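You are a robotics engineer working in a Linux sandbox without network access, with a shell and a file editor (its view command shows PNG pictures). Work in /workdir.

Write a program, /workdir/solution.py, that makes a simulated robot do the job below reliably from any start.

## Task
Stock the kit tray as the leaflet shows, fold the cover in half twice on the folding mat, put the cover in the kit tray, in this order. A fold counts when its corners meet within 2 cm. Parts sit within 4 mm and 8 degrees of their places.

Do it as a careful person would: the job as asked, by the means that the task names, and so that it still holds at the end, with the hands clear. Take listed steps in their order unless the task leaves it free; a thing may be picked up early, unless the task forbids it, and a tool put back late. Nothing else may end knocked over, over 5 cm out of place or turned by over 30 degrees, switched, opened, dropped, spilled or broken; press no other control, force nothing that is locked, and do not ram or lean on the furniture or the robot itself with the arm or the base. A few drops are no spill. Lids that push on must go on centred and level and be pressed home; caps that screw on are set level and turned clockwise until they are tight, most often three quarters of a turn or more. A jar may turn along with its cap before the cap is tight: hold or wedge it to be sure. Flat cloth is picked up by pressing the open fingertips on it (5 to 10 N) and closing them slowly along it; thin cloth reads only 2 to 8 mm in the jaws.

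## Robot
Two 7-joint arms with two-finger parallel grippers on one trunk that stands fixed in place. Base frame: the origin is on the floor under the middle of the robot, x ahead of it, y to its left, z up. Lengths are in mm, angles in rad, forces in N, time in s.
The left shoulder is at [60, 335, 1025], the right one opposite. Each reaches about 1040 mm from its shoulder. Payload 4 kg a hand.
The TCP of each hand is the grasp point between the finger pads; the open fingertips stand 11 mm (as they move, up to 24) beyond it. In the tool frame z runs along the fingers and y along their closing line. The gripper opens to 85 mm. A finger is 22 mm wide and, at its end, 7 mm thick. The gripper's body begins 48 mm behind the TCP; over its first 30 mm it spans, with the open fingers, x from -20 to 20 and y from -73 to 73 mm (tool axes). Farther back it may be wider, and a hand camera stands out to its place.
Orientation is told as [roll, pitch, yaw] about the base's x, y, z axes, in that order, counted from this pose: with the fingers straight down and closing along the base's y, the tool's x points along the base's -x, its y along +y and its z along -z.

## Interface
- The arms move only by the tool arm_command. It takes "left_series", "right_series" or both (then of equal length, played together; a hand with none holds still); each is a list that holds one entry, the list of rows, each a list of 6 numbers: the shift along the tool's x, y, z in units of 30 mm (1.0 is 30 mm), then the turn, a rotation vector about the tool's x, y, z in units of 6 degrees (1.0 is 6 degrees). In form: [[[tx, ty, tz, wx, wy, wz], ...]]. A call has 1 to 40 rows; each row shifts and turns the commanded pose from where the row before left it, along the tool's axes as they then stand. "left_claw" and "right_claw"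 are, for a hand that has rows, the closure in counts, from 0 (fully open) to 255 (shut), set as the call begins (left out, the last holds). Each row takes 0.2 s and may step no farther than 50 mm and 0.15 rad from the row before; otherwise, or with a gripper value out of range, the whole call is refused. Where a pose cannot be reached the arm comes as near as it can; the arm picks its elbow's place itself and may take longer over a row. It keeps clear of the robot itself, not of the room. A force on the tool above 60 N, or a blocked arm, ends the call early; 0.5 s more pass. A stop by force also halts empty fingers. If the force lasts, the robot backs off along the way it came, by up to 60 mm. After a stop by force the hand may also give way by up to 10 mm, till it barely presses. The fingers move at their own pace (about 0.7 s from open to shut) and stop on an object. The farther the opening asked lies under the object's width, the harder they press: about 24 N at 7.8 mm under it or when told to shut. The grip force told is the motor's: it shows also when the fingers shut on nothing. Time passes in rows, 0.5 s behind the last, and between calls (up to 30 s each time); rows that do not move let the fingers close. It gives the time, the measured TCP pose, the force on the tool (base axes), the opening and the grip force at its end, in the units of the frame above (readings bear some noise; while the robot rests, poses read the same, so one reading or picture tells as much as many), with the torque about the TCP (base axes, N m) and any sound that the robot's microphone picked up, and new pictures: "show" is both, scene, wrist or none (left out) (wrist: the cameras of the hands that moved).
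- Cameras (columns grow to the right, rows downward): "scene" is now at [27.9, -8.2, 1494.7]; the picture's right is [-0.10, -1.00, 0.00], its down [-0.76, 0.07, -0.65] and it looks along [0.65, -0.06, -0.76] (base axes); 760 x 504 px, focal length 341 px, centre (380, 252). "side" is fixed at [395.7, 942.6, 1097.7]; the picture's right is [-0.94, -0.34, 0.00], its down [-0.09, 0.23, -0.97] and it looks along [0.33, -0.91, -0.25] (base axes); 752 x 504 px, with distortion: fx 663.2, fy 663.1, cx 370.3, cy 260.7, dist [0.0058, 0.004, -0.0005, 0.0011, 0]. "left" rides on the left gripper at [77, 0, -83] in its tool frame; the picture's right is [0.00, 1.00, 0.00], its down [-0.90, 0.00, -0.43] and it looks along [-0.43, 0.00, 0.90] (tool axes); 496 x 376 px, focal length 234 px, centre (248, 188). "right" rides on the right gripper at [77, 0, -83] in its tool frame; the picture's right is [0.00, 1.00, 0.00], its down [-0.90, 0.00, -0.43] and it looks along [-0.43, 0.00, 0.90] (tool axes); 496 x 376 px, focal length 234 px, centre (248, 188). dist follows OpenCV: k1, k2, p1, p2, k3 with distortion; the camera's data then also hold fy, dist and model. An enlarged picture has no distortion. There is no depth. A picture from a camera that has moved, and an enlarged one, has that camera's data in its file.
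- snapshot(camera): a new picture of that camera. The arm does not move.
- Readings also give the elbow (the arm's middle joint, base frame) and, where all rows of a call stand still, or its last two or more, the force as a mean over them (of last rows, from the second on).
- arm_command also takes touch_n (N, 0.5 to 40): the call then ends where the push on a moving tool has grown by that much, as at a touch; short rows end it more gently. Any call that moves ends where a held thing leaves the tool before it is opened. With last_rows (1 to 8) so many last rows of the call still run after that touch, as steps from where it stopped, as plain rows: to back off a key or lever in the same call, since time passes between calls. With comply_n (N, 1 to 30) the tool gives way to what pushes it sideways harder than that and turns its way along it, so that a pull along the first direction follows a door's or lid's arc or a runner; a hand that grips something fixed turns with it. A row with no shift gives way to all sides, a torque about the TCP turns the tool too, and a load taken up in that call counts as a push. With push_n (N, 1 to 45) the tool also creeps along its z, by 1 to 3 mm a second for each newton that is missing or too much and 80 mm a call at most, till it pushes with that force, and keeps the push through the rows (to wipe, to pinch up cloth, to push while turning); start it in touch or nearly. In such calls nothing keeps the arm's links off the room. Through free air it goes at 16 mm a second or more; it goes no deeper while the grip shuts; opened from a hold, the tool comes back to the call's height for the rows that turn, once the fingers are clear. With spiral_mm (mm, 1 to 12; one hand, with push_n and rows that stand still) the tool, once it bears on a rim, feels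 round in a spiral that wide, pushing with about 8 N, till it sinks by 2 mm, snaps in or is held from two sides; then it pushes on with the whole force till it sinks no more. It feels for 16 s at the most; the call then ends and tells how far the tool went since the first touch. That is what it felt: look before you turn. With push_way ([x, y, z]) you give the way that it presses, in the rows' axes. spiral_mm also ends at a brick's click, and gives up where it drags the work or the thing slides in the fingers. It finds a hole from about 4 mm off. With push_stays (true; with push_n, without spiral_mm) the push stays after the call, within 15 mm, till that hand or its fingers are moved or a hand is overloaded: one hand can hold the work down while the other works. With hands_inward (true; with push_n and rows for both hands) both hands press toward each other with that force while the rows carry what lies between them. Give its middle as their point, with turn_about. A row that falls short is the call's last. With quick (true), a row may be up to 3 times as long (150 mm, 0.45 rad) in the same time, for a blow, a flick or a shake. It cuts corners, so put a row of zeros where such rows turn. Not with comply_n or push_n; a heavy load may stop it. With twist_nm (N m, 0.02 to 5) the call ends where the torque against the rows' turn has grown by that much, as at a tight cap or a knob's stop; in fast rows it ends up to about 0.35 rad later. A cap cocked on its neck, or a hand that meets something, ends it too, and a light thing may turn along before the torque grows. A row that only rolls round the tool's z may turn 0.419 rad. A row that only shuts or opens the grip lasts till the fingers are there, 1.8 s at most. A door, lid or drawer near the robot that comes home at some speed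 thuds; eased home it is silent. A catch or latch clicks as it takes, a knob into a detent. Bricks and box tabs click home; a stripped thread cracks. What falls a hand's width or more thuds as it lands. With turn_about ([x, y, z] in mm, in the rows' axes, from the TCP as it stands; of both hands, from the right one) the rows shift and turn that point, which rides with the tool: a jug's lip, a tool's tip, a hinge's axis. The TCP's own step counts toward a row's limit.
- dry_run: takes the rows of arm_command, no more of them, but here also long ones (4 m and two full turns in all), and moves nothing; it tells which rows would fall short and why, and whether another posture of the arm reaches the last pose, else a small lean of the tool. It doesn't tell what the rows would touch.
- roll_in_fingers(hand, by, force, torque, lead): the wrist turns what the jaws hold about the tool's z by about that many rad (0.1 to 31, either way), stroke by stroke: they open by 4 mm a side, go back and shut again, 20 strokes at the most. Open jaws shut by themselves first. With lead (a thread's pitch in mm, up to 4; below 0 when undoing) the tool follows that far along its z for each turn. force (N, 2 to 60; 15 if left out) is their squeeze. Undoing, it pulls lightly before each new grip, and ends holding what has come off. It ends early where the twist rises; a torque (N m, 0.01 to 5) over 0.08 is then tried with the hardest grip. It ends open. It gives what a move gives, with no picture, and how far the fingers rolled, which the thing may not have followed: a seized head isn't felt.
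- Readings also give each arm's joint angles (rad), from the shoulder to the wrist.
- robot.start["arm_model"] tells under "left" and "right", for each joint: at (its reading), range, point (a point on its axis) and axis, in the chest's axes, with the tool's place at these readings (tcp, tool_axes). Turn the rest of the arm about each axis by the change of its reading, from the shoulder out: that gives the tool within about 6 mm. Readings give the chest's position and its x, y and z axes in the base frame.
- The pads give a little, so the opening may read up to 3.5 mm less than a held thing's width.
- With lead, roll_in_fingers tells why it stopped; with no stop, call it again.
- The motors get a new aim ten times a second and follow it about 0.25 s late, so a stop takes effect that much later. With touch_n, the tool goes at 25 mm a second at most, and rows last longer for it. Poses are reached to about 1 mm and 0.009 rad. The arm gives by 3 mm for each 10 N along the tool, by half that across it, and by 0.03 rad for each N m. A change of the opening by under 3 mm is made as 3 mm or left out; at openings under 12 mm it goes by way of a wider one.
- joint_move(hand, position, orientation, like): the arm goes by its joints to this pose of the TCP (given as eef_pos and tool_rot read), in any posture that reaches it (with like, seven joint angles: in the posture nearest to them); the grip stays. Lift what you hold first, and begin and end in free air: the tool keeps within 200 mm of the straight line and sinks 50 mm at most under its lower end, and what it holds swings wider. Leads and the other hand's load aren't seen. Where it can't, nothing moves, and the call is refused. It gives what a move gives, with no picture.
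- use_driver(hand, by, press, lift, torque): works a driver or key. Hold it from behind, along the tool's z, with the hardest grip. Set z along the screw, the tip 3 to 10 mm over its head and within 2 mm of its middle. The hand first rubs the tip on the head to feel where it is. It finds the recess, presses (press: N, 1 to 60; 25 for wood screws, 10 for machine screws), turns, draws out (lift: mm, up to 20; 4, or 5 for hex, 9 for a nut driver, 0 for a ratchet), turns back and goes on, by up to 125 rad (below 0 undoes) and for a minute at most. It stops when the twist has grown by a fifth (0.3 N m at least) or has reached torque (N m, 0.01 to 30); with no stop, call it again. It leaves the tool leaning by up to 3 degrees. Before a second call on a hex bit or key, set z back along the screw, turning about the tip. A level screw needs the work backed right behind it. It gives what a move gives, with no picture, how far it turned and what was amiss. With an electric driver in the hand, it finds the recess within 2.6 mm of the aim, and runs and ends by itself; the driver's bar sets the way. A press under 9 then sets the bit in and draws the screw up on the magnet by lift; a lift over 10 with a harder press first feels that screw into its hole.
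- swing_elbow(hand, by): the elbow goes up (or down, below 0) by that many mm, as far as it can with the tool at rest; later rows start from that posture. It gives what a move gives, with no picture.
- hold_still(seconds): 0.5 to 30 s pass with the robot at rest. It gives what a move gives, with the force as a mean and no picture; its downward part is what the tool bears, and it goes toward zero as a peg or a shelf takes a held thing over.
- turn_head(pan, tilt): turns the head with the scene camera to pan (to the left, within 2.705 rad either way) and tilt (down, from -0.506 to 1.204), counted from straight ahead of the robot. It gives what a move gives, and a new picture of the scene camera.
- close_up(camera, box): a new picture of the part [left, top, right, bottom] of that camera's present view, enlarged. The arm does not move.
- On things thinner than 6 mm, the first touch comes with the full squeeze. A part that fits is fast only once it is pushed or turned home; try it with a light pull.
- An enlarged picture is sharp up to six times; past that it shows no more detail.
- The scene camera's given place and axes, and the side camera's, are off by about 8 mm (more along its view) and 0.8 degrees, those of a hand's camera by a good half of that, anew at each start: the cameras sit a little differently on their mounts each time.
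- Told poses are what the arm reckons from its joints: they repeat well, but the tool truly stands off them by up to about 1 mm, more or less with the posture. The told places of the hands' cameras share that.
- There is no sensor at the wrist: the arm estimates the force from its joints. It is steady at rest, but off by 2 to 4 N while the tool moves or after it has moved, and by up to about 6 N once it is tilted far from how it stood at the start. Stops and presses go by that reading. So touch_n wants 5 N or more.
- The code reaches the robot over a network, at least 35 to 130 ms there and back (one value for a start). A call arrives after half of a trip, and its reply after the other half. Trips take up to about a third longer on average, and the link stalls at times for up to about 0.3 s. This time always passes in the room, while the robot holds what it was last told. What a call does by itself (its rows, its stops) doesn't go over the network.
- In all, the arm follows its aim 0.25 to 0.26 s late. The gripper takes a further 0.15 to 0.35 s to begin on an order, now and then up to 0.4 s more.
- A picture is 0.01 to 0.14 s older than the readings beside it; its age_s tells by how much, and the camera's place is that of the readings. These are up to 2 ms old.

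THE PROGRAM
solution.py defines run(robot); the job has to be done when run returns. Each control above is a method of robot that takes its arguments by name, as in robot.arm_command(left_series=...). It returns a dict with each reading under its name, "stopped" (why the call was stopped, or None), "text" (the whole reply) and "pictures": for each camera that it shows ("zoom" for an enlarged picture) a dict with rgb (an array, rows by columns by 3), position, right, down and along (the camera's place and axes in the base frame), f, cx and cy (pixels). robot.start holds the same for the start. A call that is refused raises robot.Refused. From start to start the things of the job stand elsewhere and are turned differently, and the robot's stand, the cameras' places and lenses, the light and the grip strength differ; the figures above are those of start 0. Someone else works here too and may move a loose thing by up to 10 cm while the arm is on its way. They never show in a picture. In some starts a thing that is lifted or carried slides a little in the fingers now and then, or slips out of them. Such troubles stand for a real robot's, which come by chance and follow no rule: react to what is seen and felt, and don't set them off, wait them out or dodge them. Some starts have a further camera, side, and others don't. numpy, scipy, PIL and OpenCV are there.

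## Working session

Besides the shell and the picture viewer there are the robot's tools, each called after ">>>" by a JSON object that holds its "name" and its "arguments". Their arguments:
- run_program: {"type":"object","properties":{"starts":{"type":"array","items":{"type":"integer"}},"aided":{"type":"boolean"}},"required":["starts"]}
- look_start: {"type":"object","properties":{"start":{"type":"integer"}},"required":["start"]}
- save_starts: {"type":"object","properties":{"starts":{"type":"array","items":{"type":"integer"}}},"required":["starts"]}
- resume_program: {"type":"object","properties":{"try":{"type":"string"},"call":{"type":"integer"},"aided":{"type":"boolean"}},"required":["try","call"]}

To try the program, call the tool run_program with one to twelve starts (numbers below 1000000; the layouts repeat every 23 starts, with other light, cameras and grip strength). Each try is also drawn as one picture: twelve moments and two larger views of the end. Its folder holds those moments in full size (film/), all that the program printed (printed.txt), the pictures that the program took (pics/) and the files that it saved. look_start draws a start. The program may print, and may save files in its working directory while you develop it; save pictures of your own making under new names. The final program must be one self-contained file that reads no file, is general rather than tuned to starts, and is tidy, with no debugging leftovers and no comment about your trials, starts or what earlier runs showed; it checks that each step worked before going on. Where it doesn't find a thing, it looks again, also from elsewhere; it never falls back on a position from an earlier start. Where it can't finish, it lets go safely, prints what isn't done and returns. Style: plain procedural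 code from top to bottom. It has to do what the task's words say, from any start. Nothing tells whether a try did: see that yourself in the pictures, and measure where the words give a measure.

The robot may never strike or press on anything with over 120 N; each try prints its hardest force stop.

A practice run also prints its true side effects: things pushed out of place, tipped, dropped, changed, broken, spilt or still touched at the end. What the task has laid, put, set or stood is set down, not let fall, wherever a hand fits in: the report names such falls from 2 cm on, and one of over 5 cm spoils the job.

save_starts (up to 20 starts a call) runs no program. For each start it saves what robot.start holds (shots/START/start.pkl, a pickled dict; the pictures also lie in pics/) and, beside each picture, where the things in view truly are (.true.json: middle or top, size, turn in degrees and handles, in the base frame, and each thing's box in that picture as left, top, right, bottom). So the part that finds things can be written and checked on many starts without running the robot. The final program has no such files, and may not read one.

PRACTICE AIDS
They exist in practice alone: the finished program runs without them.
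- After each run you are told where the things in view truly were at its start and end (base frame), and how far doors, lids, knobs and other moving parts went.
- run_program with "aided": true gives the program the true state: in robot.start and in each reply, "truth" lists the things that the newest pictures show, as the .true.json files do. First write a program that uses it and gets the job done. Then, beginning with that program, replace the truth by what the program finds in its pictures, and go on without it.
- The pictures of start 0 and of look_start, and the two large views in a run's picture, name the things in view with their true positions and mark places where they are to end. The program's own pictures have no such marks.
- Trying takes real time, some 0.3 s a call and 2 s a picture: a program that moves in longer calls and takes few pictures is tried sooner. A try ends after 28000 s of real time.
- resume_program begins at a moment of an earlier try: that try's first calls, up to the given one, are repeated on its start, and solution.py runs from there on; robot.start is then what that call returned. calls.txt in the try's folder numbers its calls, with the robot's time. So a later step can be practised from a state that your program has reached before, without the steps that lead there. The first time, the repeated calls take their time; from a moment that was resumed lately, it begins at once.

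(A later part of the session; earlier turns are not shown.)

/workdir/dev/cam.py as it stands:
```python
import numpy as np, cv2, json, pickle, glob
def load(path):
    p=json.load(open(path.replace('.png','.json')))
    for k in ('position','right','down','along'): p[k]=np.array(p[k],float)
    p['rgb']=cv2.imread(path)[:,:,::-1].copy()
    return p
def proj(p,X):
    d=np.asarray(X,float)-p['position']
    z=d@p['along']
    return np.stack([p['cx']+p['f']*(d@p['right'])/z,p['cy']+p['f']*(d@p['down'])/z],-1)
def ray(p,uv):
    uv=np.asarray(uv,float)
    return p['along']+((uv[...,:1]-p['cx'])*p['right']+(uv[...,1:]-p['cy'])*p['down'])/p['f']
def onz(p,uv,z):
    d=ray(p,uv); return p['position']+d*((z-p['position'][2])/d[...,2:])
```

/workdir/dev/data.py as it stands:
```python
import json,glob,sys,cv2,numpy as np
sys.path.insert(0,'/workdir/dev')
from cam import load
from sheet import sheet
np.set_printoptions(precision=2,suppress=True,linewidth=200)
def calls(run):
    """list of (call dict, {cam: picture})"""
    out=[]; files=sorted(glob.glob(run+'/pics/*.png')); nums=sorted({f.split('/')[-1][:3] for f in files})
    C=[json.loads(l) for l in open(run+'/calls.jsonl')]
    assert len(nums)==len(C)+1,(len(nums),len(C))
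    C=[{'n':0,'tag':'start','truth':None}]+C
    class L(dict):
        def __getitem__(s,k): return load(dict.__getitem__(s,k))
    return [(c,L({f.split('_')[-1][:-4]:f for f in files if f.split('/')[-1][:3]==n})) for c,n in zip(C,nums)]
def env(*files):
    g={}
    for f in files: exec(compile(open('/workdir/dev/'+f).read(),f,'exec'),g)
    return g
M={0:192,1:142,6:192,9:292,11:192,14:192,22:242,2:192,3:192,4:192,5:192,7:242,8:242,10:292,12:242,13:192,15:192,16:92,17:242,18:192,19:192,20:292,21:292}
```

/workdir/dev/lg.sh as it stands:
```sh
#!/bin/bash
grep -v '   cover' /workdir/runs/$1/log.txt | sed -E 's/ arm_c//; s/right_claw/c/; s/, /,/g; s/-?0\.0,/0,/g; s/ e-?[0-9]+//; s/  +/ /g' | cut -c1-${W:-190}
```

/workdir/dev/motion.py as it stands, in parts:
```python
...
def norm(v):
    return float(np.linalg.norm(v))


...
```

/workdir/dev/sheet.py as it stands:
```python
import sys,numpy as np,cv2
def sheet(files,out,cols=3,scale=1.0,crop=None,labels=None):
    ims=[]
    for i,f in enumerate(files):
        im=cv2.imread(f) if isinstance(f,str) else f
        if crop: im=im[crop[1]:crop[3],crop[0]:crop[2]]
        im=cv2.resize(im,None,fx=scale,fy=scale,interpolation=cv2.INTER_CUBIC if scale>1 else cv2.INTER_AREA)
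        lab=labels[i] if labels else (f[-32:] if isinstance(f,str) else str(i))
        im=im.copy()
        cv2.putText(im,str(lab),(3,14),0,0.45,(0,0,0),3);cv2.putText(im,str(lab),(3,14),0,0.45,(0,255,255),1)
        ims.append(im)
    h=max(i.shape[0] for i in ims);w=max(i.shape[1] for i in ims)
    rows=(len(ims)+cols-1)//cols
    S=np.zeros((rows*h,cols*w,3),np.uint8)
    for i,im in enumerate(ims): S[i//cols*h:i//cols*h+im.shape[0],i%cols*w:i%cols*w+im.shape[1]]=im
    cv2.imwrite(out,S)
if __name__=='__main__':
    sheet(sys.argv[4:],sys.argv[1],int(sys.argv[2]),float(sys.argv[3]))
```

View /tmp/b.png

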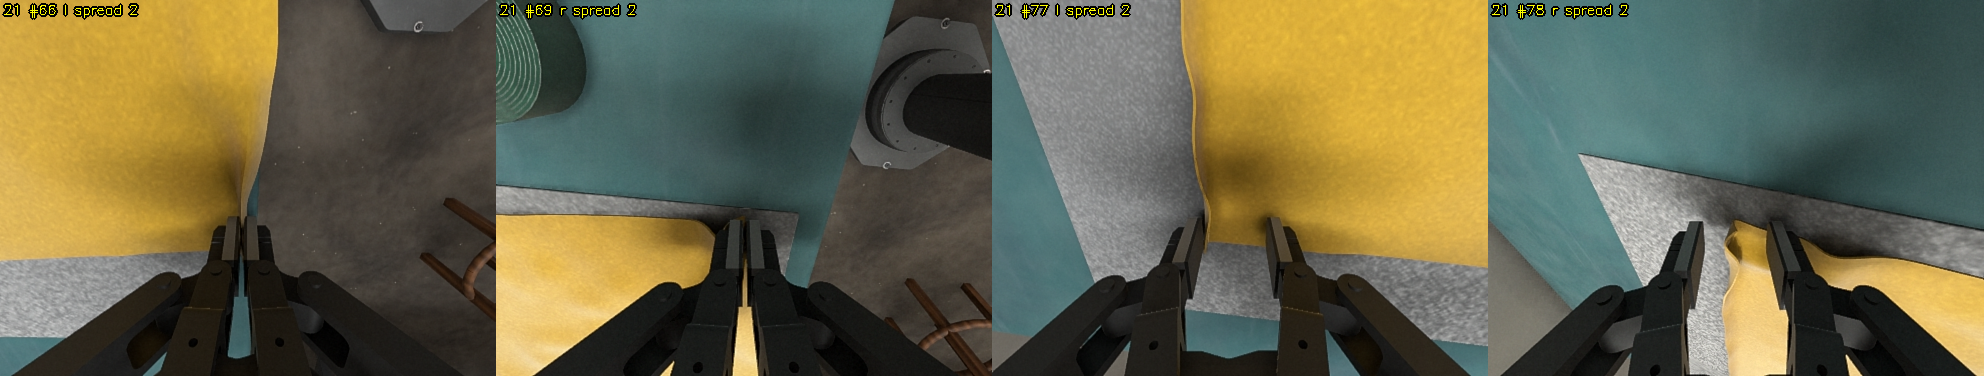

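View /tmp/a.png

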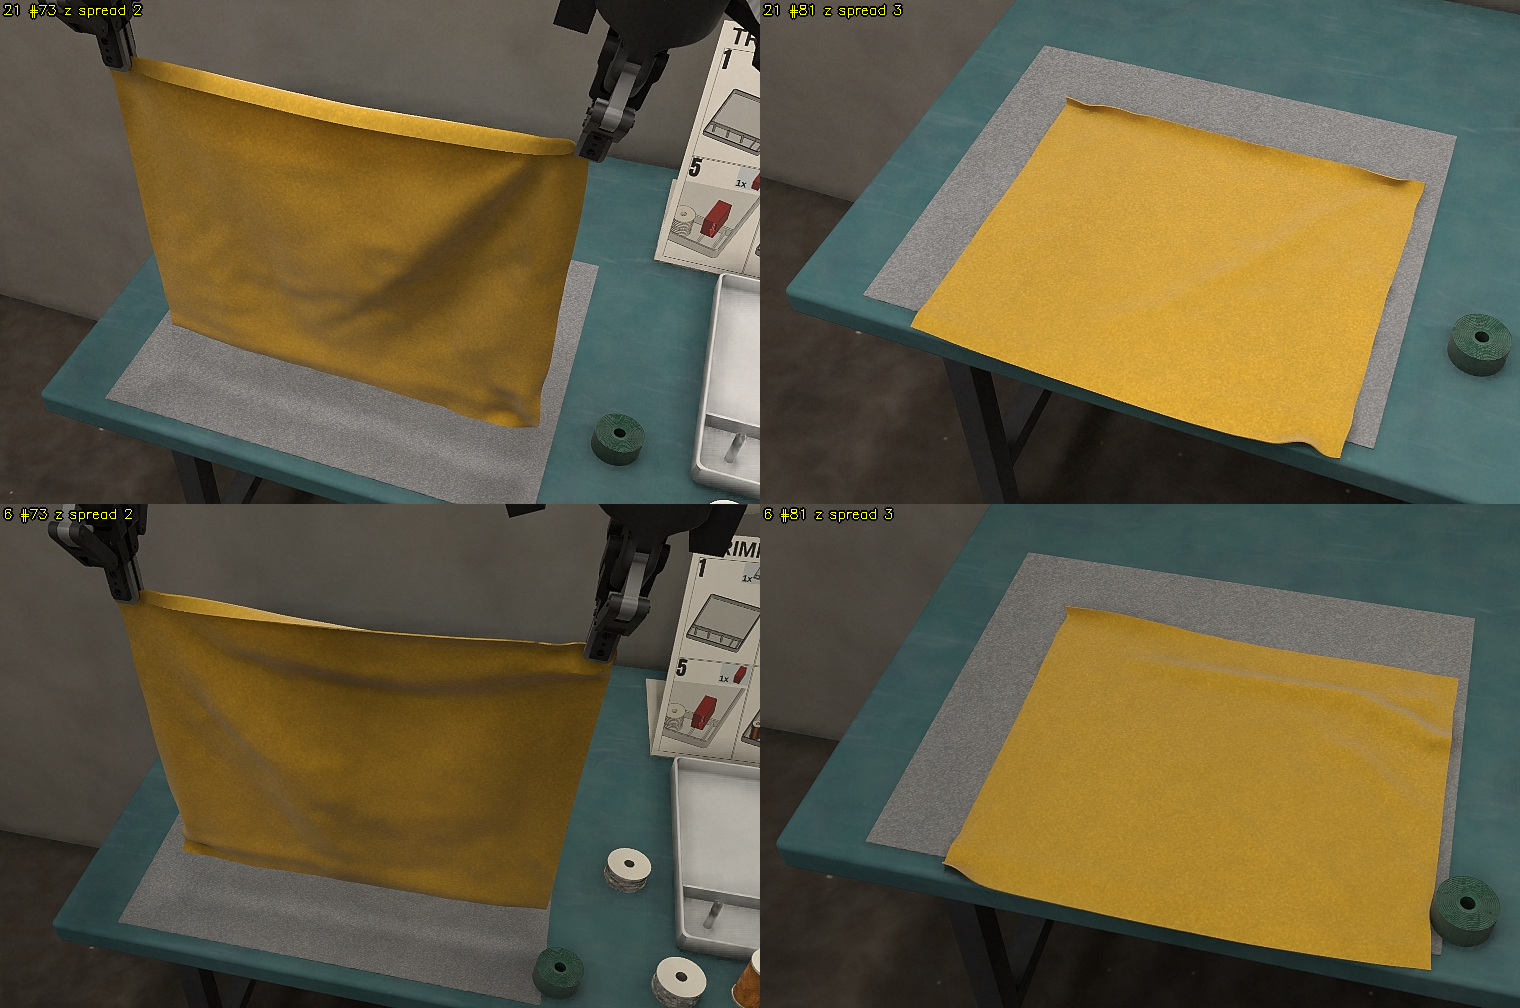

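```bash
cd /workdir && python3 - <<'EOF'
import re,glob,numpy as np
for f in sorted(glob.glob('runs/010_*/log.txt')):
    seen=set()
    for l in open(f):
        m=re.match(r' +cover (\[\[.*\]\]) ([\d.]+)',l)
        if m and float(m[2])>=0.97:
            C=np.array(eval(m[1])); d=tuple(np.round(np.linalg.norm(C-np.roll(C,1,0),axis=1)).astype(int).tolist())
            if d not in seen and len(seen)<3: seen.add(d); print(f[9:16],m[2],d,C[:,2])
EOF
dev/lg.sh 010_start7 | sed -n '/== spread 0/,/== spread 4/p' | grep -v -E 'close|rect' | cut -c1-150 | head -60; echo; dev/lg.sh 010_start5 | sed -n '/== spread 1/,/== spread 2/p' | cut -c1-200 | head -20;  dev/lg.sh 010_start16 | sed -n '/== spread 3/,/== spread 4/p' | cut -c1-200 | head -20
```

```text
start0/ 0.97 (337, 412, 306, 388) [741 741 764 759]
start0/ 0.97 (337, 412, 307, 388) [741 741 765 759]
start0/ 0.98 (332, 409, 331, 398) [743 741 766 759]
start1/ 0.97 (341, 408, 338, 414) [750 760 749 743]
start1/ 0.97 (341, 408, 339, 414) [750 760 746 743]
start5/ 0.99 (340, 400, 335, 413) [758 746 741 740]
start5/ 0.99 (340, 399, 338, 413) [758 746 741 740]
start5/ 1.0 (347, 401, 338, 412) [757 746 741 741]
start6/ 0.97 (337, 412, 336, 413) [756 744 741 754]
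start6/ 0.97 (337, 412, 336, 414) [756 744 741 751]
start6/ 0.97 (339, 412, 336, 413) [756 744 741 750]
== spread 0
#18 26.5 5 left_claw=147 c=147 |l [430,600.4,1000.0] r[0,0,-3.14] F[0.6,-0.1,0.7] w36.5 |r [429.6,-300.7,1000.0] r[0,0,3.14] F[-1.0,0.7,1.0] w36.9 e-3
#20 29.9 13 left_claw=147 |l [589.2,244.8,772.2] r[0,0,2.02] F[0.7,0.5,1.5] w36.5
#21 30.9 2 push_n=7 |l [589.3,244.9,769.7] r[0,0,2.03] F[-0.3,0.2,3.4] w36.9
#22 33.2 4 push_n=7 left_claw=255 |l [590.4,244.8,769.9] r[0,0,2.03] F[0.5,1.3,6.9] w0.0
#24 35.8 4 left_claw=147 |l [590.1,244.7,769.8] r[0,0,2.03] F[-0.6,0.2,3.2] w35.9
#26 37.0 3 |l [589.2,245.3,854.5] r[0,0,2.03] F[0.7,-0.4,1.8] w35.9
#27 39.6 10 |l [430.4,599.5,1001.2] r[0,0,-3.14] F[-0.7,0.7,1.5] w35.9
#28 41.0 4 c=147 |r [429.8,-300,999.8] r[0,0,3.14] F[-0.4,0.1,0.4] w36.9
#30 41.9 1 |r [429.8,-300,999.9] r[0,0,3.14] F[-0.4,0.1,0.6] w36.9
#31 42.7 1 |r [429.8,-300,999.9] r[0,0,3.14] F[-0.3,0.3,0.7] w36.9
== spread 1
#32 43.5 1 left_claw=147 c=147 |l [430.4,599.2,1000.1] r[0,0,3.14] F[-1.2,0.5,1.5] w35.9 |r [430.9,-299.7,1001.1] r[0,0,3.14] F[-0.1,0.5,0.5] w36.9 e-
#34 46.8 13 left_claw=147 |l [591.4,249.4,772.1] r[0,0,2.05] F[-0.9,-0.2,1.7] w35.9
#35 47.8 2 push_n=7 |l [591.4,249.5,769.4] r[0,0,2.05] F[-1.1,0.1,3.6] w35.9
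#36 50.0 4 push_n=7 left_claw=255 |l [592.6,250.8,770.0] r[0,0,2.04] F[1.1,0.1,6.9] w1.5
#38 54.9 21 |l [647.4,55.8,1299.3] r[0.28,0.52,-3.06] F[0.5,2.3,-0.1] w1.5
#39 60.2 23 |l [655.8,490.8,836.8] r[0,0,-3.14] F[-0.3,-0.1,4.0] w1.5
trailing {'place': array([709.6 ,140.52]),'legs': [array([-0.52, 0.86]),array([0.88,0.47])],'flaw': np.float64(0.617559703415959),'outward': array([-0
#41 64.4 16 c=147 |r [709.0,152.8,773.1] r[0,0.44,3.05] F[-0.7,1.8,3.8] w36.9
#42 65.3 2 push_n=7 |r [709.5,153.0,772.4] r[0,0.44,3.05] F[-1.5,1.1,5.8] w36.9
#43 67.9 4 push_n=7 c=255 |r [708.3,153.8,770.5] r[-0.01,0.44,3.05] F[-1.6,2.7,7.2] w0.0
#45 70.8 4 c=147 |r [707.9,153.8,771.3] r[-0.01,0.44,3.05] F[0.1,2.1,1.3] w35.9
#47 72.1 3 |r [712.8,147.6,849.2] r[-0.22,0.25,3.02] F[-0.1,0.5,-0.4] w35.9
#48 75.7 14 |r [431.0,-302.0,998.9] r[-0.01,0,-3.14] F[-3.2,1.1,-1.6] w35.9
#49 82.0 27 |l [676.9,180.3,787.6] r[0,0,-3.14] F[-1.5,-1.4,4.4] w1.5
#50 83.9 4 left_claw=147 |l [675.8,181.1,786.8] r[0,0,-3.14] F[-0.5,-1.4,3.0] w36.5
#52 85.0 2 |l [676.1,181.3,857.0] r[0,0,-3.14] F[-1.0,-1.7,1.9] w36.5
== spread 2
#53 89.0 13 left_claw=147 c=147 |l [432.0,599.3,999.0] r[0,0,3.14] F[1.2,-0.3,2.4] w36.5 |r [430.4,-300.8,999.3] r[0,0,-3.14] F[-2.2,0.9,-0.6] w35.9 e
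#55 93.2 16 left_claw=147 |l [814.5,200.7,774.6] r[0,0.28,2.03] F[0,1.5,0.4] w36.5
#56 94.2 2 push_n=7 |l [814.6,200.8,768.7] r[0,0.28,2.03] F[1.2,1.6,2.6] w36.5
#57 96.2 4 push_n=7 left_claw=255 |l [814.7,200.8,768.7] r[0,0.28,2.03] F[-2.5,1.4,6.9] w0.0
#59 98.7 4 left_claw=147 |l [814.4,200.9,768.8] r[0,0.28,2.03] F[0,1.5,2.4] w35.9
#61 100.1 3 |l [812.2,195.6,851.7] r[-0.17,0.12,2.01] F[0.4,-0.9,1.7] w35.9
#62 103.5 14 |l [428.8,599.3,1000.8] r[0,0,-3.14] F[-0.8,0.8,2.6] w35.9
#63 104.9 4 c=147 |r [430.5,-300.7,999.3] r[0,0,-3.14] F[-1.1,0.2,-0.9] w35.9
#65 105.8 1 |r [430.7,-300.7,999.6] r[0.01,0,-3.14] F[-0.7,0.1,-1.7] w35.9
#66 106.6 1 |r [430.4,-299.7,1000.7] r[0,0,3.14] F[-1.3,-0.2,-2.0] w35.9
== spread 3
#67 107.4 1 left_claw=147 c=147 |l [430,600.4,1000.4] r[0,0,-3.14] F[0.2,-0.4,2.4] w35.9 |r [429.5,-300.1,999.8] r[0,0,3.14] F[-1.0,0.5,-1.2] w35.9 e-
#69 111.6 16 left_claw=147 |l [811.3,200.8,772.0] r[0,0.29,1.96] F[1.4,0.7,2.3] w35.9
#70 112.6 2 push_n=7 |l [811.2,200.7,767.9] r[0,0.29,1.96] F[0.8,0.8,1.8] w35.9
#71 115.0 4 push_n=7 left_claw=255 |l [811.3,200.7,768.6] r[0,0.29,1.96] F[-1.4,1.2,7.7] w0.0
#73 118.2 4 left_claw=147 |l [810.9,200.9,768.7] r[0,0.29,1.96] F[-0.4,0.1,2.2] w35.9
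#75 119.6 3 |l [808.5,196.2,853.4] r[-0.15,0.1,1.96] F[0.2,0.6,2.9] w35.9
#76 123.8 14 |l [432.5,600,999.4] r[0,0,3.13] F[0.7,-0.3,2.0] w35.9
#77 125.2 4 c=147 |r [429.5,-300.1,999.9] r[0,0,3.14] F[-1.7,0.3,-1.2] w35.9
#79 126.1 1 |r [429.5,-300.1,999.9] r[0,0,3.14] F[-1.7,0.4,-1.2] w35.9
#80 126.9 1 |r [429.6,-300.3,999.9] r[-0.01,0,-3.14] F[-2.1,0.6,-1.7] w35.9
== spread 4

== spread 1
#41 73.6 11 left_claw=147 c=147 |l [431.6,600,1001.2] r[0,0,3.14] F[-0.6,-0.1,0.2] w36.0 |r [429.6,-298.9,1000.3] r[0,0,3.14] F[-0.3,1.1,-1.7] w36.4 e-343
#42 close camera=scene box=[236,180,483,347]
#43 close camera=scene box=[110,142,584,471]
rect [797.6 113.37 0.67] [405.26 352.91] gap 211.9 area 0.729
tips [([763,-134],np.float64(0.5)),([873,342],np.float64(2.1)),([530,124],np.float64(0.2))] best 3.7 [array([530.35,124.69]),array([ 763.29,-134.38])]
#44 78.5 15 left_claw=147 c=147 |l [544.8,120.8,771.6] r[0,0,2.3] F[-1.5,0.7,-0.2] w36.0 |r [759.7,-120,773.1] r[0,0.14,2.34] F[-0.7,-0.1,-0.7] w36.4 e-193
#45 79.5 2 push_n=7 |l [544.5,120.6,766.0] r[0,0,2.3] F[-2.1,-0.3,2.1] w36.0
#46 81.7 4 push_n=7 left_claw=255 |l [545.8,120.4,767.0] r[0,0,2.3] F[-1.5,-0.1,7.1] w0.0
#48 82.8 2 push_n=7 |r [759.3,-120.2,766.5] r[0,0.14,2.34] F[-1.2,-0.5,-0.8] w36.8
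#49 84.9 4 push_n=7 c=255 |r [760,-119.1,768.3] r[0,0.15,2.34] F[-1.8,0.6,7.2] w1.5
#51 87.4 4 left_claw=147 |l [546.2,120.4,766.8] r[0,0,2.3] F[-0.5,-1.2,-0.9] w36.0
#53 89.5 3 |l [545.4,120.2,853.1] r[0,-0.01,2.3] F[-1.3,0.4,0.5] w36.0
#54 92.6 13 |l [429.1,601.0,999.4] r[0,0,-3.14] F[-0.5,-0.4,0.3] w36.0
#55 99.0 28 |r [672.5,128.9,780.7] r[-0.18,0.02,2.34] F[-0.8,1.2,0.8] w1.5
#56 101.0 4 c=147 |r [672.9,128.8,781.4] r[-0.18,0.02,2.34] F[-0.1,1.5,-0.2] w35.6
#58 102.1 2 |r [672.5,129.1,856.4] r[-0.19,0.03,2.33] F[-1.0,0.1,-0.7] w35.6
== spread 2
== spread 3
#74 132.6 16 left_claw=147 c=147 |l [430.5,600.8,1000.9] r[0,0,-3.14] F[1.2,-0.8,-1.0] w35.5 |r [429.5,-301.6,998.2] r[0,0,3.14] F[0.9,-1.1,-1.1] w36.3 e-325
#75 close camera=scene box=[255,192,467,324]
rect [729.86 87.25 -0.15] [415.46 305.88] gap 56.9 area 0.824
tips [([502,-31],np.float64(0.3)),([910,-93],np.float64(1.4)),([946,206],np.float64(2.7)),([558,214],np.float64(0.7))] best 7 []
#76 137.2 18 left_claw=147 |l [511.7,-25.8,772.5] r[0,0,2.14] F[0.3,0.6,-1.5] w35.5
#77 138.2 2 push_n=7 |l [511.1,-25.5,766.4] r[0,0,2.14] F[-0.7,0.8,3.1] w35.5
#78 140.4 4 push_n=7 left_claw=255 |l [513.6,-25.6,767.7] r[-0.01,0.01,2.14] F[-0.3,3.2,7.5] w0.8
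#80 144.8 21 |l [647.3,-78.5,1295.0] r[0.47,0.56,-3.0] F[-0.4,0.2,-0.5] w0.0
 ! stopped in row 18 (left hand): the held thing left the tool; the commanded pose is now the measured one
#81 147.0 4 left_claw=147 |l [647.1,-78.6,1295.0] r[0.47,0.56,-3.0] F[1.7,-0.1,-1.7] w35.9
#83 147.9 1 |l [647.1,-78.7,1294.8] r[0.47,0.57,-3.0] F[0.7,0.2,-0.6] w35.9
#84 152.3 19 |l [428.4,599.2,999.0] r[0.01,0,3.14] F[0.8,-0.6,-0.7] w35.9
#85 153.8 4 c=147 |r [430,-301.7,997.9] r[0,0,-3.14] F[0.1,-1.0,-1.1] w36.3
#87 154.7 1 |r [430,-301.7,997.9] r[0,0,-3.14] F[0,-1.0,-1.0] w36.3
#88 155.4 1 |r [430,-299.8,1000.4] r[0,0,-3.14] F[0.6,-0.2,-1.0] w36.3
== spread 4
```

```bash
cd /workdir/dev && cat > t_pinch.py <<'EOF'
from data import *
import re
runs=sorted(glob.glob('/workdir/runs/%s_*'%sys.argv[1])); F=[];L=[];rows=[]
for r in runs:
    C={c['n']:(c,p) for c,p in calls(r)}; cov=None; prevz=None
    for l in open(r+'/log.txt'):
        m=re.match(r' +cover (\[\[.*\]\])',l)
        if m: cov=np.array(eval(m[1]),float)
        m=re.match(r'#(\d+) .*push_n=\d+ .*?\|(.) (\[.*?\]) r(\[.*?\]) F(\[.*?\]) w([\d.]+)',l)
        if not m: continue
        n=int(m[1]); P=np.array(eval(m[3])); R=np.array(eval(m[4])); w=float(m[6])
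        if 'claw=255' not in l: prevz=P[2]; cov0=None; continue
        from scipy.spatial.transform import Rotation
        A=Rotation.from_euler('xyz',R).as_matrix()@np.diag([-1.,1,-1]); tip=P+A[:,2]*23; lean=np.arccos(-A[2,2])
        k=np.argmin(np.linalg.norm(cov-tip,axis=1)); d=A.T@(cov[k]-tip)
        gap=tip[2]-11*np.sin(lean)-742
        rows.append((w,r[-7:],n,m[2],round(lean,2),round(prevz-P[2]+gap,1),round(gap,1),np.int32(d).tolist(),int(tip[0])))
        if w<1.0:
            for q in (n+1,n+2):
                if q in C and len(C[q][1])==1 and list(C[q][1])[0][0]==m[2]: F.append(dict.__getitem__(C[q][1],list(C[q][1])[0])); L.append('%s #%d w%.1f'%(r[-7:],q,w)); break
print(len(rows),'pinches; failed',sum(r[0]<0.7 for r in rows)); print('w run n hand lean gap_before gap_after corner(tool) x')
for r in sorted(rows):
    if r[0]<1.3 or len(sys.argv)>2: print(*r)
print(np.histogram([r[0] for r in rows],[0,.5,1,1.5,2,2.5,3,4,6,20])[0])
if F: sheet(F,'/tmp/a.png',5,1.0,crop=(80,80,416,330),labels=L)
EOF
python3 t_pinch.py 010
```

```text
90 pinches; failed 24
w run n hand lean gap_before gap_after corner(tool) x
0.0 _start0 65 l 0.01 0.9 0.5 [-13, 8, 1] 493
0.0 _start0 124 l 0.0 1.7 0.6 [-13, 7, 1] 494
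0.0 _start1 45 l 0.0 2.1 2.5 [12, -8, 1] 714
0.0 _start1 48 r 0.0 4.8 2.7 [-12, -8, 1] 572
0.0 _start1 75 l 0.0 6.6 2.7 [15, -6, 1] 515
0.0 _start1 134 l 0.58 4.5 4.0 [33, 75, 32] 926
0.0 _start5 46 l 0.0 1.0 2.0 [-12, 7, 0] 545
0.0 _start5 124 l 0.0 0.8 -0.1 [-12, 5, 1] 491
0.0 _start5 127 r 0.0 1.6 0.9 [12, 5, 1] 492
0.0 _start6 87 r 0.0 1.1 0.6 [-12, -7, 1] 499
0.0 _start6 124 l 0.06 2.4 2.2 [11, -10, 4] 776
0.0 _start7 22 l nan nan nan [-50, -73, 3] 590
0.0 _start7 43 r 0.44 4.9 3.0 [-10, 12, 2] 718
0.0 _start7 57 l 0.28 1.6 1.6 [-33, 56, -5] 817
0.0 _start7 71 l 0.29 0.7 1.4 [-28, 56, -4] 813
0.0 _start7 85 l 0.26 3.0 1.4 [-26, 52, -3] 809
0.0 _start7 99 l 0.28 1.9 1.7 [-25, 54, -3] 810
0.0 _start9 29 r 0.1 7.0 2.6 [-1, 12, 2] 635
0.0 _start9 93 r 0.3 5.0 2.0 [-14, -9, 0] 627
0.0 _start9 114 r 0.45 5.8 2.4 [-12, 12, 0] 655
0.0 start16 22 l 0.01 2.0 3.2 [81, 17, 2] 711
0.0 start16 102 r 0.05 1.8 2.8 [-6, 14, 1] 691
0.0 start16 116 l 0.27 3.1 2.4 [-18, -30, 0] 726
0.0 start21 84 l 0.0 2.2 1.1 [12, -8, 2] 498
0.8 start16 78 l 0.01 1.2 2.5 [-1, 13, 2] 513
1.1 start21 30 r 0.04 2.7 2.5 [-2, 9, -5] 630
[24  1  4 12 28 14  4  0  3]/workdir/dev/t_pinch.py:14: RuntimeWarning: invalid value encountered in arccos
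  A=Rotation.from_euler('xyz',R).as_matrix()@np.diag([-1.,1,-1]); tip=P+A[:,2]*23; lean=np.arccos(-A[2,2])
```

View /tmp/a.png

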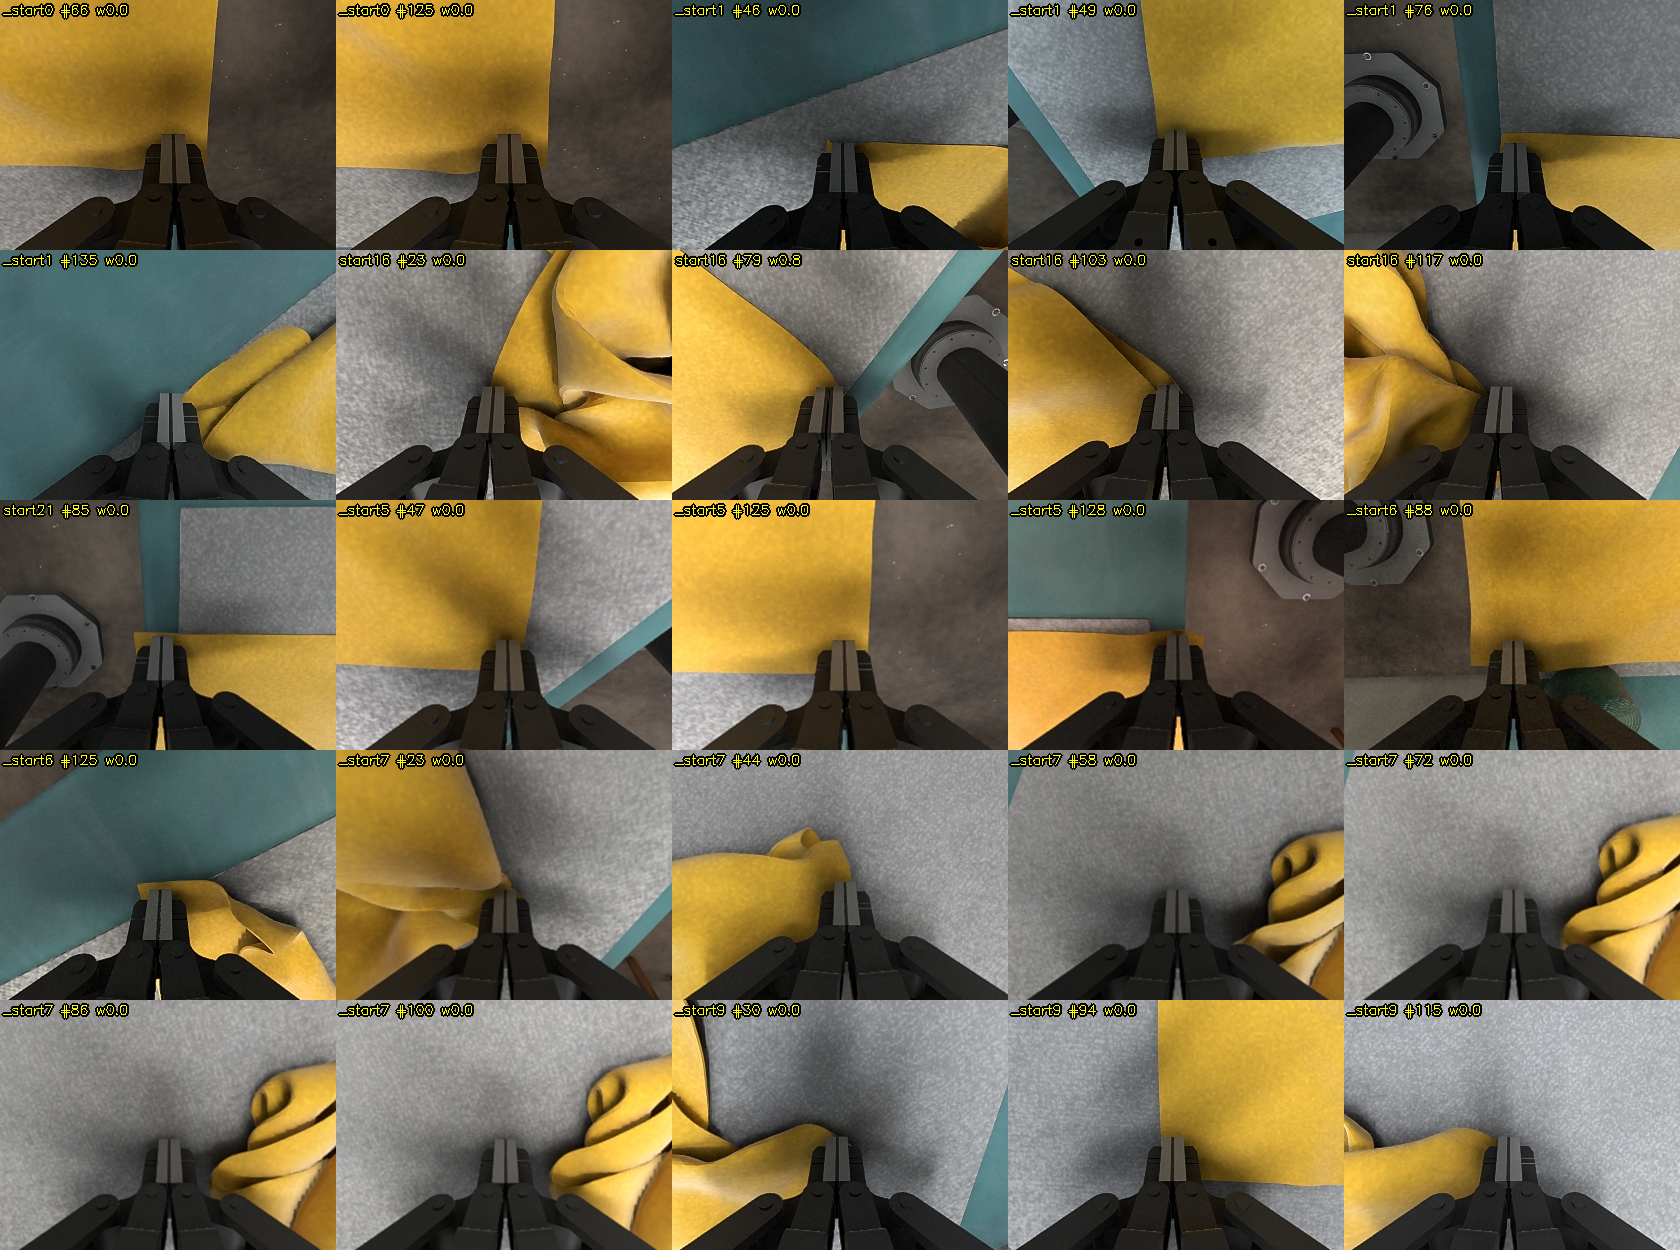

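```bash
cd /workdir/dev && cat > t_pinch2.py <<'EOF'
from data import *
import re
from scipy.spatial.transform import Rotation
rows=[]
for r in sorted(sum([glob.glob('/workdir/runs/%s_*'%a) for a in sys.argv[1:]],[])):
    H={'l':[],'r':[]}; cov=None
    for l in open(r+'/log.txt'):
        m=re.match(r' +cover (\[\[.*\]\])',l)
        if m: cov=np.array(eval(m[1]),float)
        if not l.startswith('#'): continue
        for m in re.finditer(r'\|(.) (\[.*?\]) r(\[.*?\]) F(\[.*?\]) w([\d.]+)',l):
            P,R,F,w=np.array(eval(m[2])),np.array(eval(m[3])),np.array(eval(m[4])),float(m[5])
            H[m[1]].append((P,R,F,w,'push_n' in l))
            if 'push_n' in l and 'claw=255' in l:
                h=H[m[1]]; free=[e for e in h if not e[4]][-1]
                A=Rotation.from_euler('xyz',R).as_matrix()@np.diag([-1.,1,-1]); tip=P+A[:,2]*23; lean=np.arccos(min(1,-A[2,2]))
                k=np.argmin(np.linalg.norm(cov-tip,axis=1)); d=A.T@(cov[k]-tip)
                if tip[0]>520 and np.linalg.norm(d)<30: rows.append((round(h[-2][2][2]-free[2][2],1),round(F[2]-free[2][2],1),w,r[-11:],l.split()[0],round(lean,2),round(h[-2][0][2]-P[2],1),np.int32(d).tolist(),'FAIL' if w<1 else ''))
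print('dF_before dF_after w run n lean sink corner')
for r in sorted(rows): print(*r)
EOF
python3 t_pinch2.py 010 006 | awk '{printf "%-75s%s", $0, (NR%2?"\n":" | ")}'
```

```text
dF_before dF_after w run n lean sink corner                                
-1.1 5.5 2.2 010_start21 #68 0.01 -4.2 [14, 12, 6]                          | -1.0 0.8 0.0 /010_start9 #29 0.1 4.4 [-1, 12, 2] FAIL                      
-0.6 6.1 2.6 /010_start0 #22 0.01 -0.8 [-2, -14, -3]                        | -0.5 5.5 2.5 010_start21 #49 0.66 -1.2 [0, 2, -12]                         
-0.3 6.2 1.1 010_start21 #30 0.04 0.2 [-2, 9, -5]                           | -0.2 4.0 0.0 /010_start1 #48 0.0 2.1 [-12, -8, 1] FAIL                     
-0.1 6.3 2.5 010_start21 #127 0.56 0.8 [-4, 18, 2]                          | -0.1 7.9 1.5 /010_start5 #49 0.15 -1.8 [10, 6, 0]                          
0.3 5.2 11.2 /010_start5 #86 0.0 -0.8 [-26, -8, 2]                          | 0.4 4.2 1.6 /010_start9 #135 0.2 2.0 [-10, 13, -18]                        
0.4 8.2 2.0 /010_start9 #90 0.18 -1.6 [12, -6, 0]                           | 0.8 4.7 2.0 /006_start9 #16 0.22 -0.7 [0, 10, -2]                          
0.8 6.7 2.5 010_start21 #46 0.01 -0.6 [-16, 10, 1]                          | 0.8 6.9 1.4 010_start21 #108 0.3 0.1 [-8, 13, 0]                           
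1.0 4.6 0.0 /010_start9 #93 0.3 3.0 [-14, -9, 0] FAIL                       | 1.3 5.8 2.2 010_start21 #22 0.0 -0.2 [-13, 20, 3]                          
1.3 6.5 2.4 /010_start5 #108 0.01 -1.0 [-13, -5, -8]                        | 1.3 7.5 3.6 /010_start6 #22 0.01 -4.2 [3, -17, 5]                          
1.4 7.7 0.0 /010_start6 #124 0.06 0.2 [11, -10, 4] FAIL                     | 1.4 8.1 2.4 /010_start6 #127 0.0 -1.2 [-16, -12, 1]                        
1.5 6.2 2.3 /010_start1 #59 0.0 -0.5 [9, 5, -5]                             | 1.5 8.9 1.6 /010_start9 #66 0.03 -0.8 [-5, -15, -9]                        
1.6 2.8 0.0 /010_start9 #114 0.45 3.4 [-12, 12, 0] FAIL                     | 1.8 5.5 0.0 /010_start1 #45 0.0 -0.4 [12, -8, 1] FAIL                      
1.8 8.3 3.6 /010_start6 #108 0.01 -0.2 [-3, 18, 0]                          | 1.9 8.2 2.0 /010_start5 #70 0.04 -0.9 [-6, 13, -4]                         
2.0 3.4 0.0 /010_start7 #43 0.44 1.9 [-10, 12, 2] FAIL                      | 2.1 6.0 1.6 /010_start1 #52 0.0 -1.0 [-4, -14, 1]                          
2.3 5.7 2.8 /006_start6 #16 0.01 -1.1 [2, 4, -11]                           | 2.3 7.3 0.0 /010_start5 #46 0.0 -1.0 [-12, 7, 0] FAIL                      
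2.3 8.3 2.4 /010_start6 #49 0.01 -1.2 [-14, -10, 1]                         | 2.4 5.2 3.6 /010_start1 #99 0.0 -2.0 [-10, 15, 5]                          
2.5 5.2 2.0 /010_start9 #73 0.14 -0.5 [-16, -15, 3]                         | 2.5 9.0 2.0 /010_start5 #89 0.0 -1.2 [-14, -8, 2]                          
2.9 7.0 2.4 /006_start6 #31 0.55 -1.3 [0, 10, 4]                            | 3.0 7.6 2.4 /010_start5 #29 0.07 -0.3 [6, 0, 3]                            
3.1 7.6 2.6 /010_start0 #46 0.22 -0.8 [3, -9, -4]                           | 3.1 7.9 2.9 /010_start0 #89 0.02 -0.5 [5, 11, 0]                           
3.1 8.7 2.4 /010_start6 #46 0.26 -1.9 [-1, -13, -5]                         | 3.2 7.3 3.2 /006_start0 #30 0.59 -1.2 [-2, 14, 6]                          
3.2 8.0 2.0 /010_start5 #22 0.0 -0.7 [3, -10, 0]                            | 3.3 6.3 2.4 /010_start6 #29 0.0 -1.3 [-5, 9, -16]                          
3.4 7.3 1.6 010_start16 #43 0.0 -0.7 [-4, 9, -12]                           | 3.4 7.4 2.4 /010_start5 #105 0.01 -1.6 [10, -9, 1]                         
3.4 8.6 0.0 010_start16 #102 0.05 -1.0 [-6, 14, 1] FAIL                     | 3.7 7.0 1.9 /010_start0 #49 0.01 -1.0 [-11, -11, 1]                        
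3.8 8.1 3.2 /006_start0 #16 0.01 -2.0 [-1, 7, -5]                           | 3.9 7.0 4.3 /006_start5 #16 0.12 -2.1 [-2, 8, 2]                           
3.9 9.4 1.9 /010_start0 #105 0.01 -1.2 [11, -10, 1]                         | 4.0 6.8 2.4 /006_start5 #9 0.0 -1.4 [-1, -12, 1]                           
4.5 8.2 1.9 /010_start0 #29 0.01 -1.1 [-8, 12, -8]                          | 4.8 8.7 1.6 010_start16 #62 0.02 -1.4 [-18, -10, 1]                        
5.3 9.0 2.6 /010_start0 #108 0.0 -0.9 [-10, -12, 0]                         | 5.5 6.8 3.6 /006_start5 #30 0.15 -3.1 [0, 8, 5]                            
5.5 7.6 2.4 /006_start5 #28 0.0 -1.8 [2, -11, 1]                            | 5.6 8.0 4.4 /006_start9 #9 0.0 -4.6 [0, -11, 5]                            
5.7 5.7 2.9 /006_start0 #28 0.01 0.9 [0, -7, -16]                           | 6.3 7.4 2.6 /006_start0 #9 0.01 -1.6 [0, -12, -2]                          
6.6 8.2 2.8 /006_start6 #9 0.01 -5.1 [-4, -11, -1]                          | 6.8 8.2 2.0 010_start16 #36 0.0 -2.2 [-9, -13, -5]                         
7.6 8.6 2.4 /010_start6 #65 0.0 -1.2 [13, -13, 1]                           | 
```

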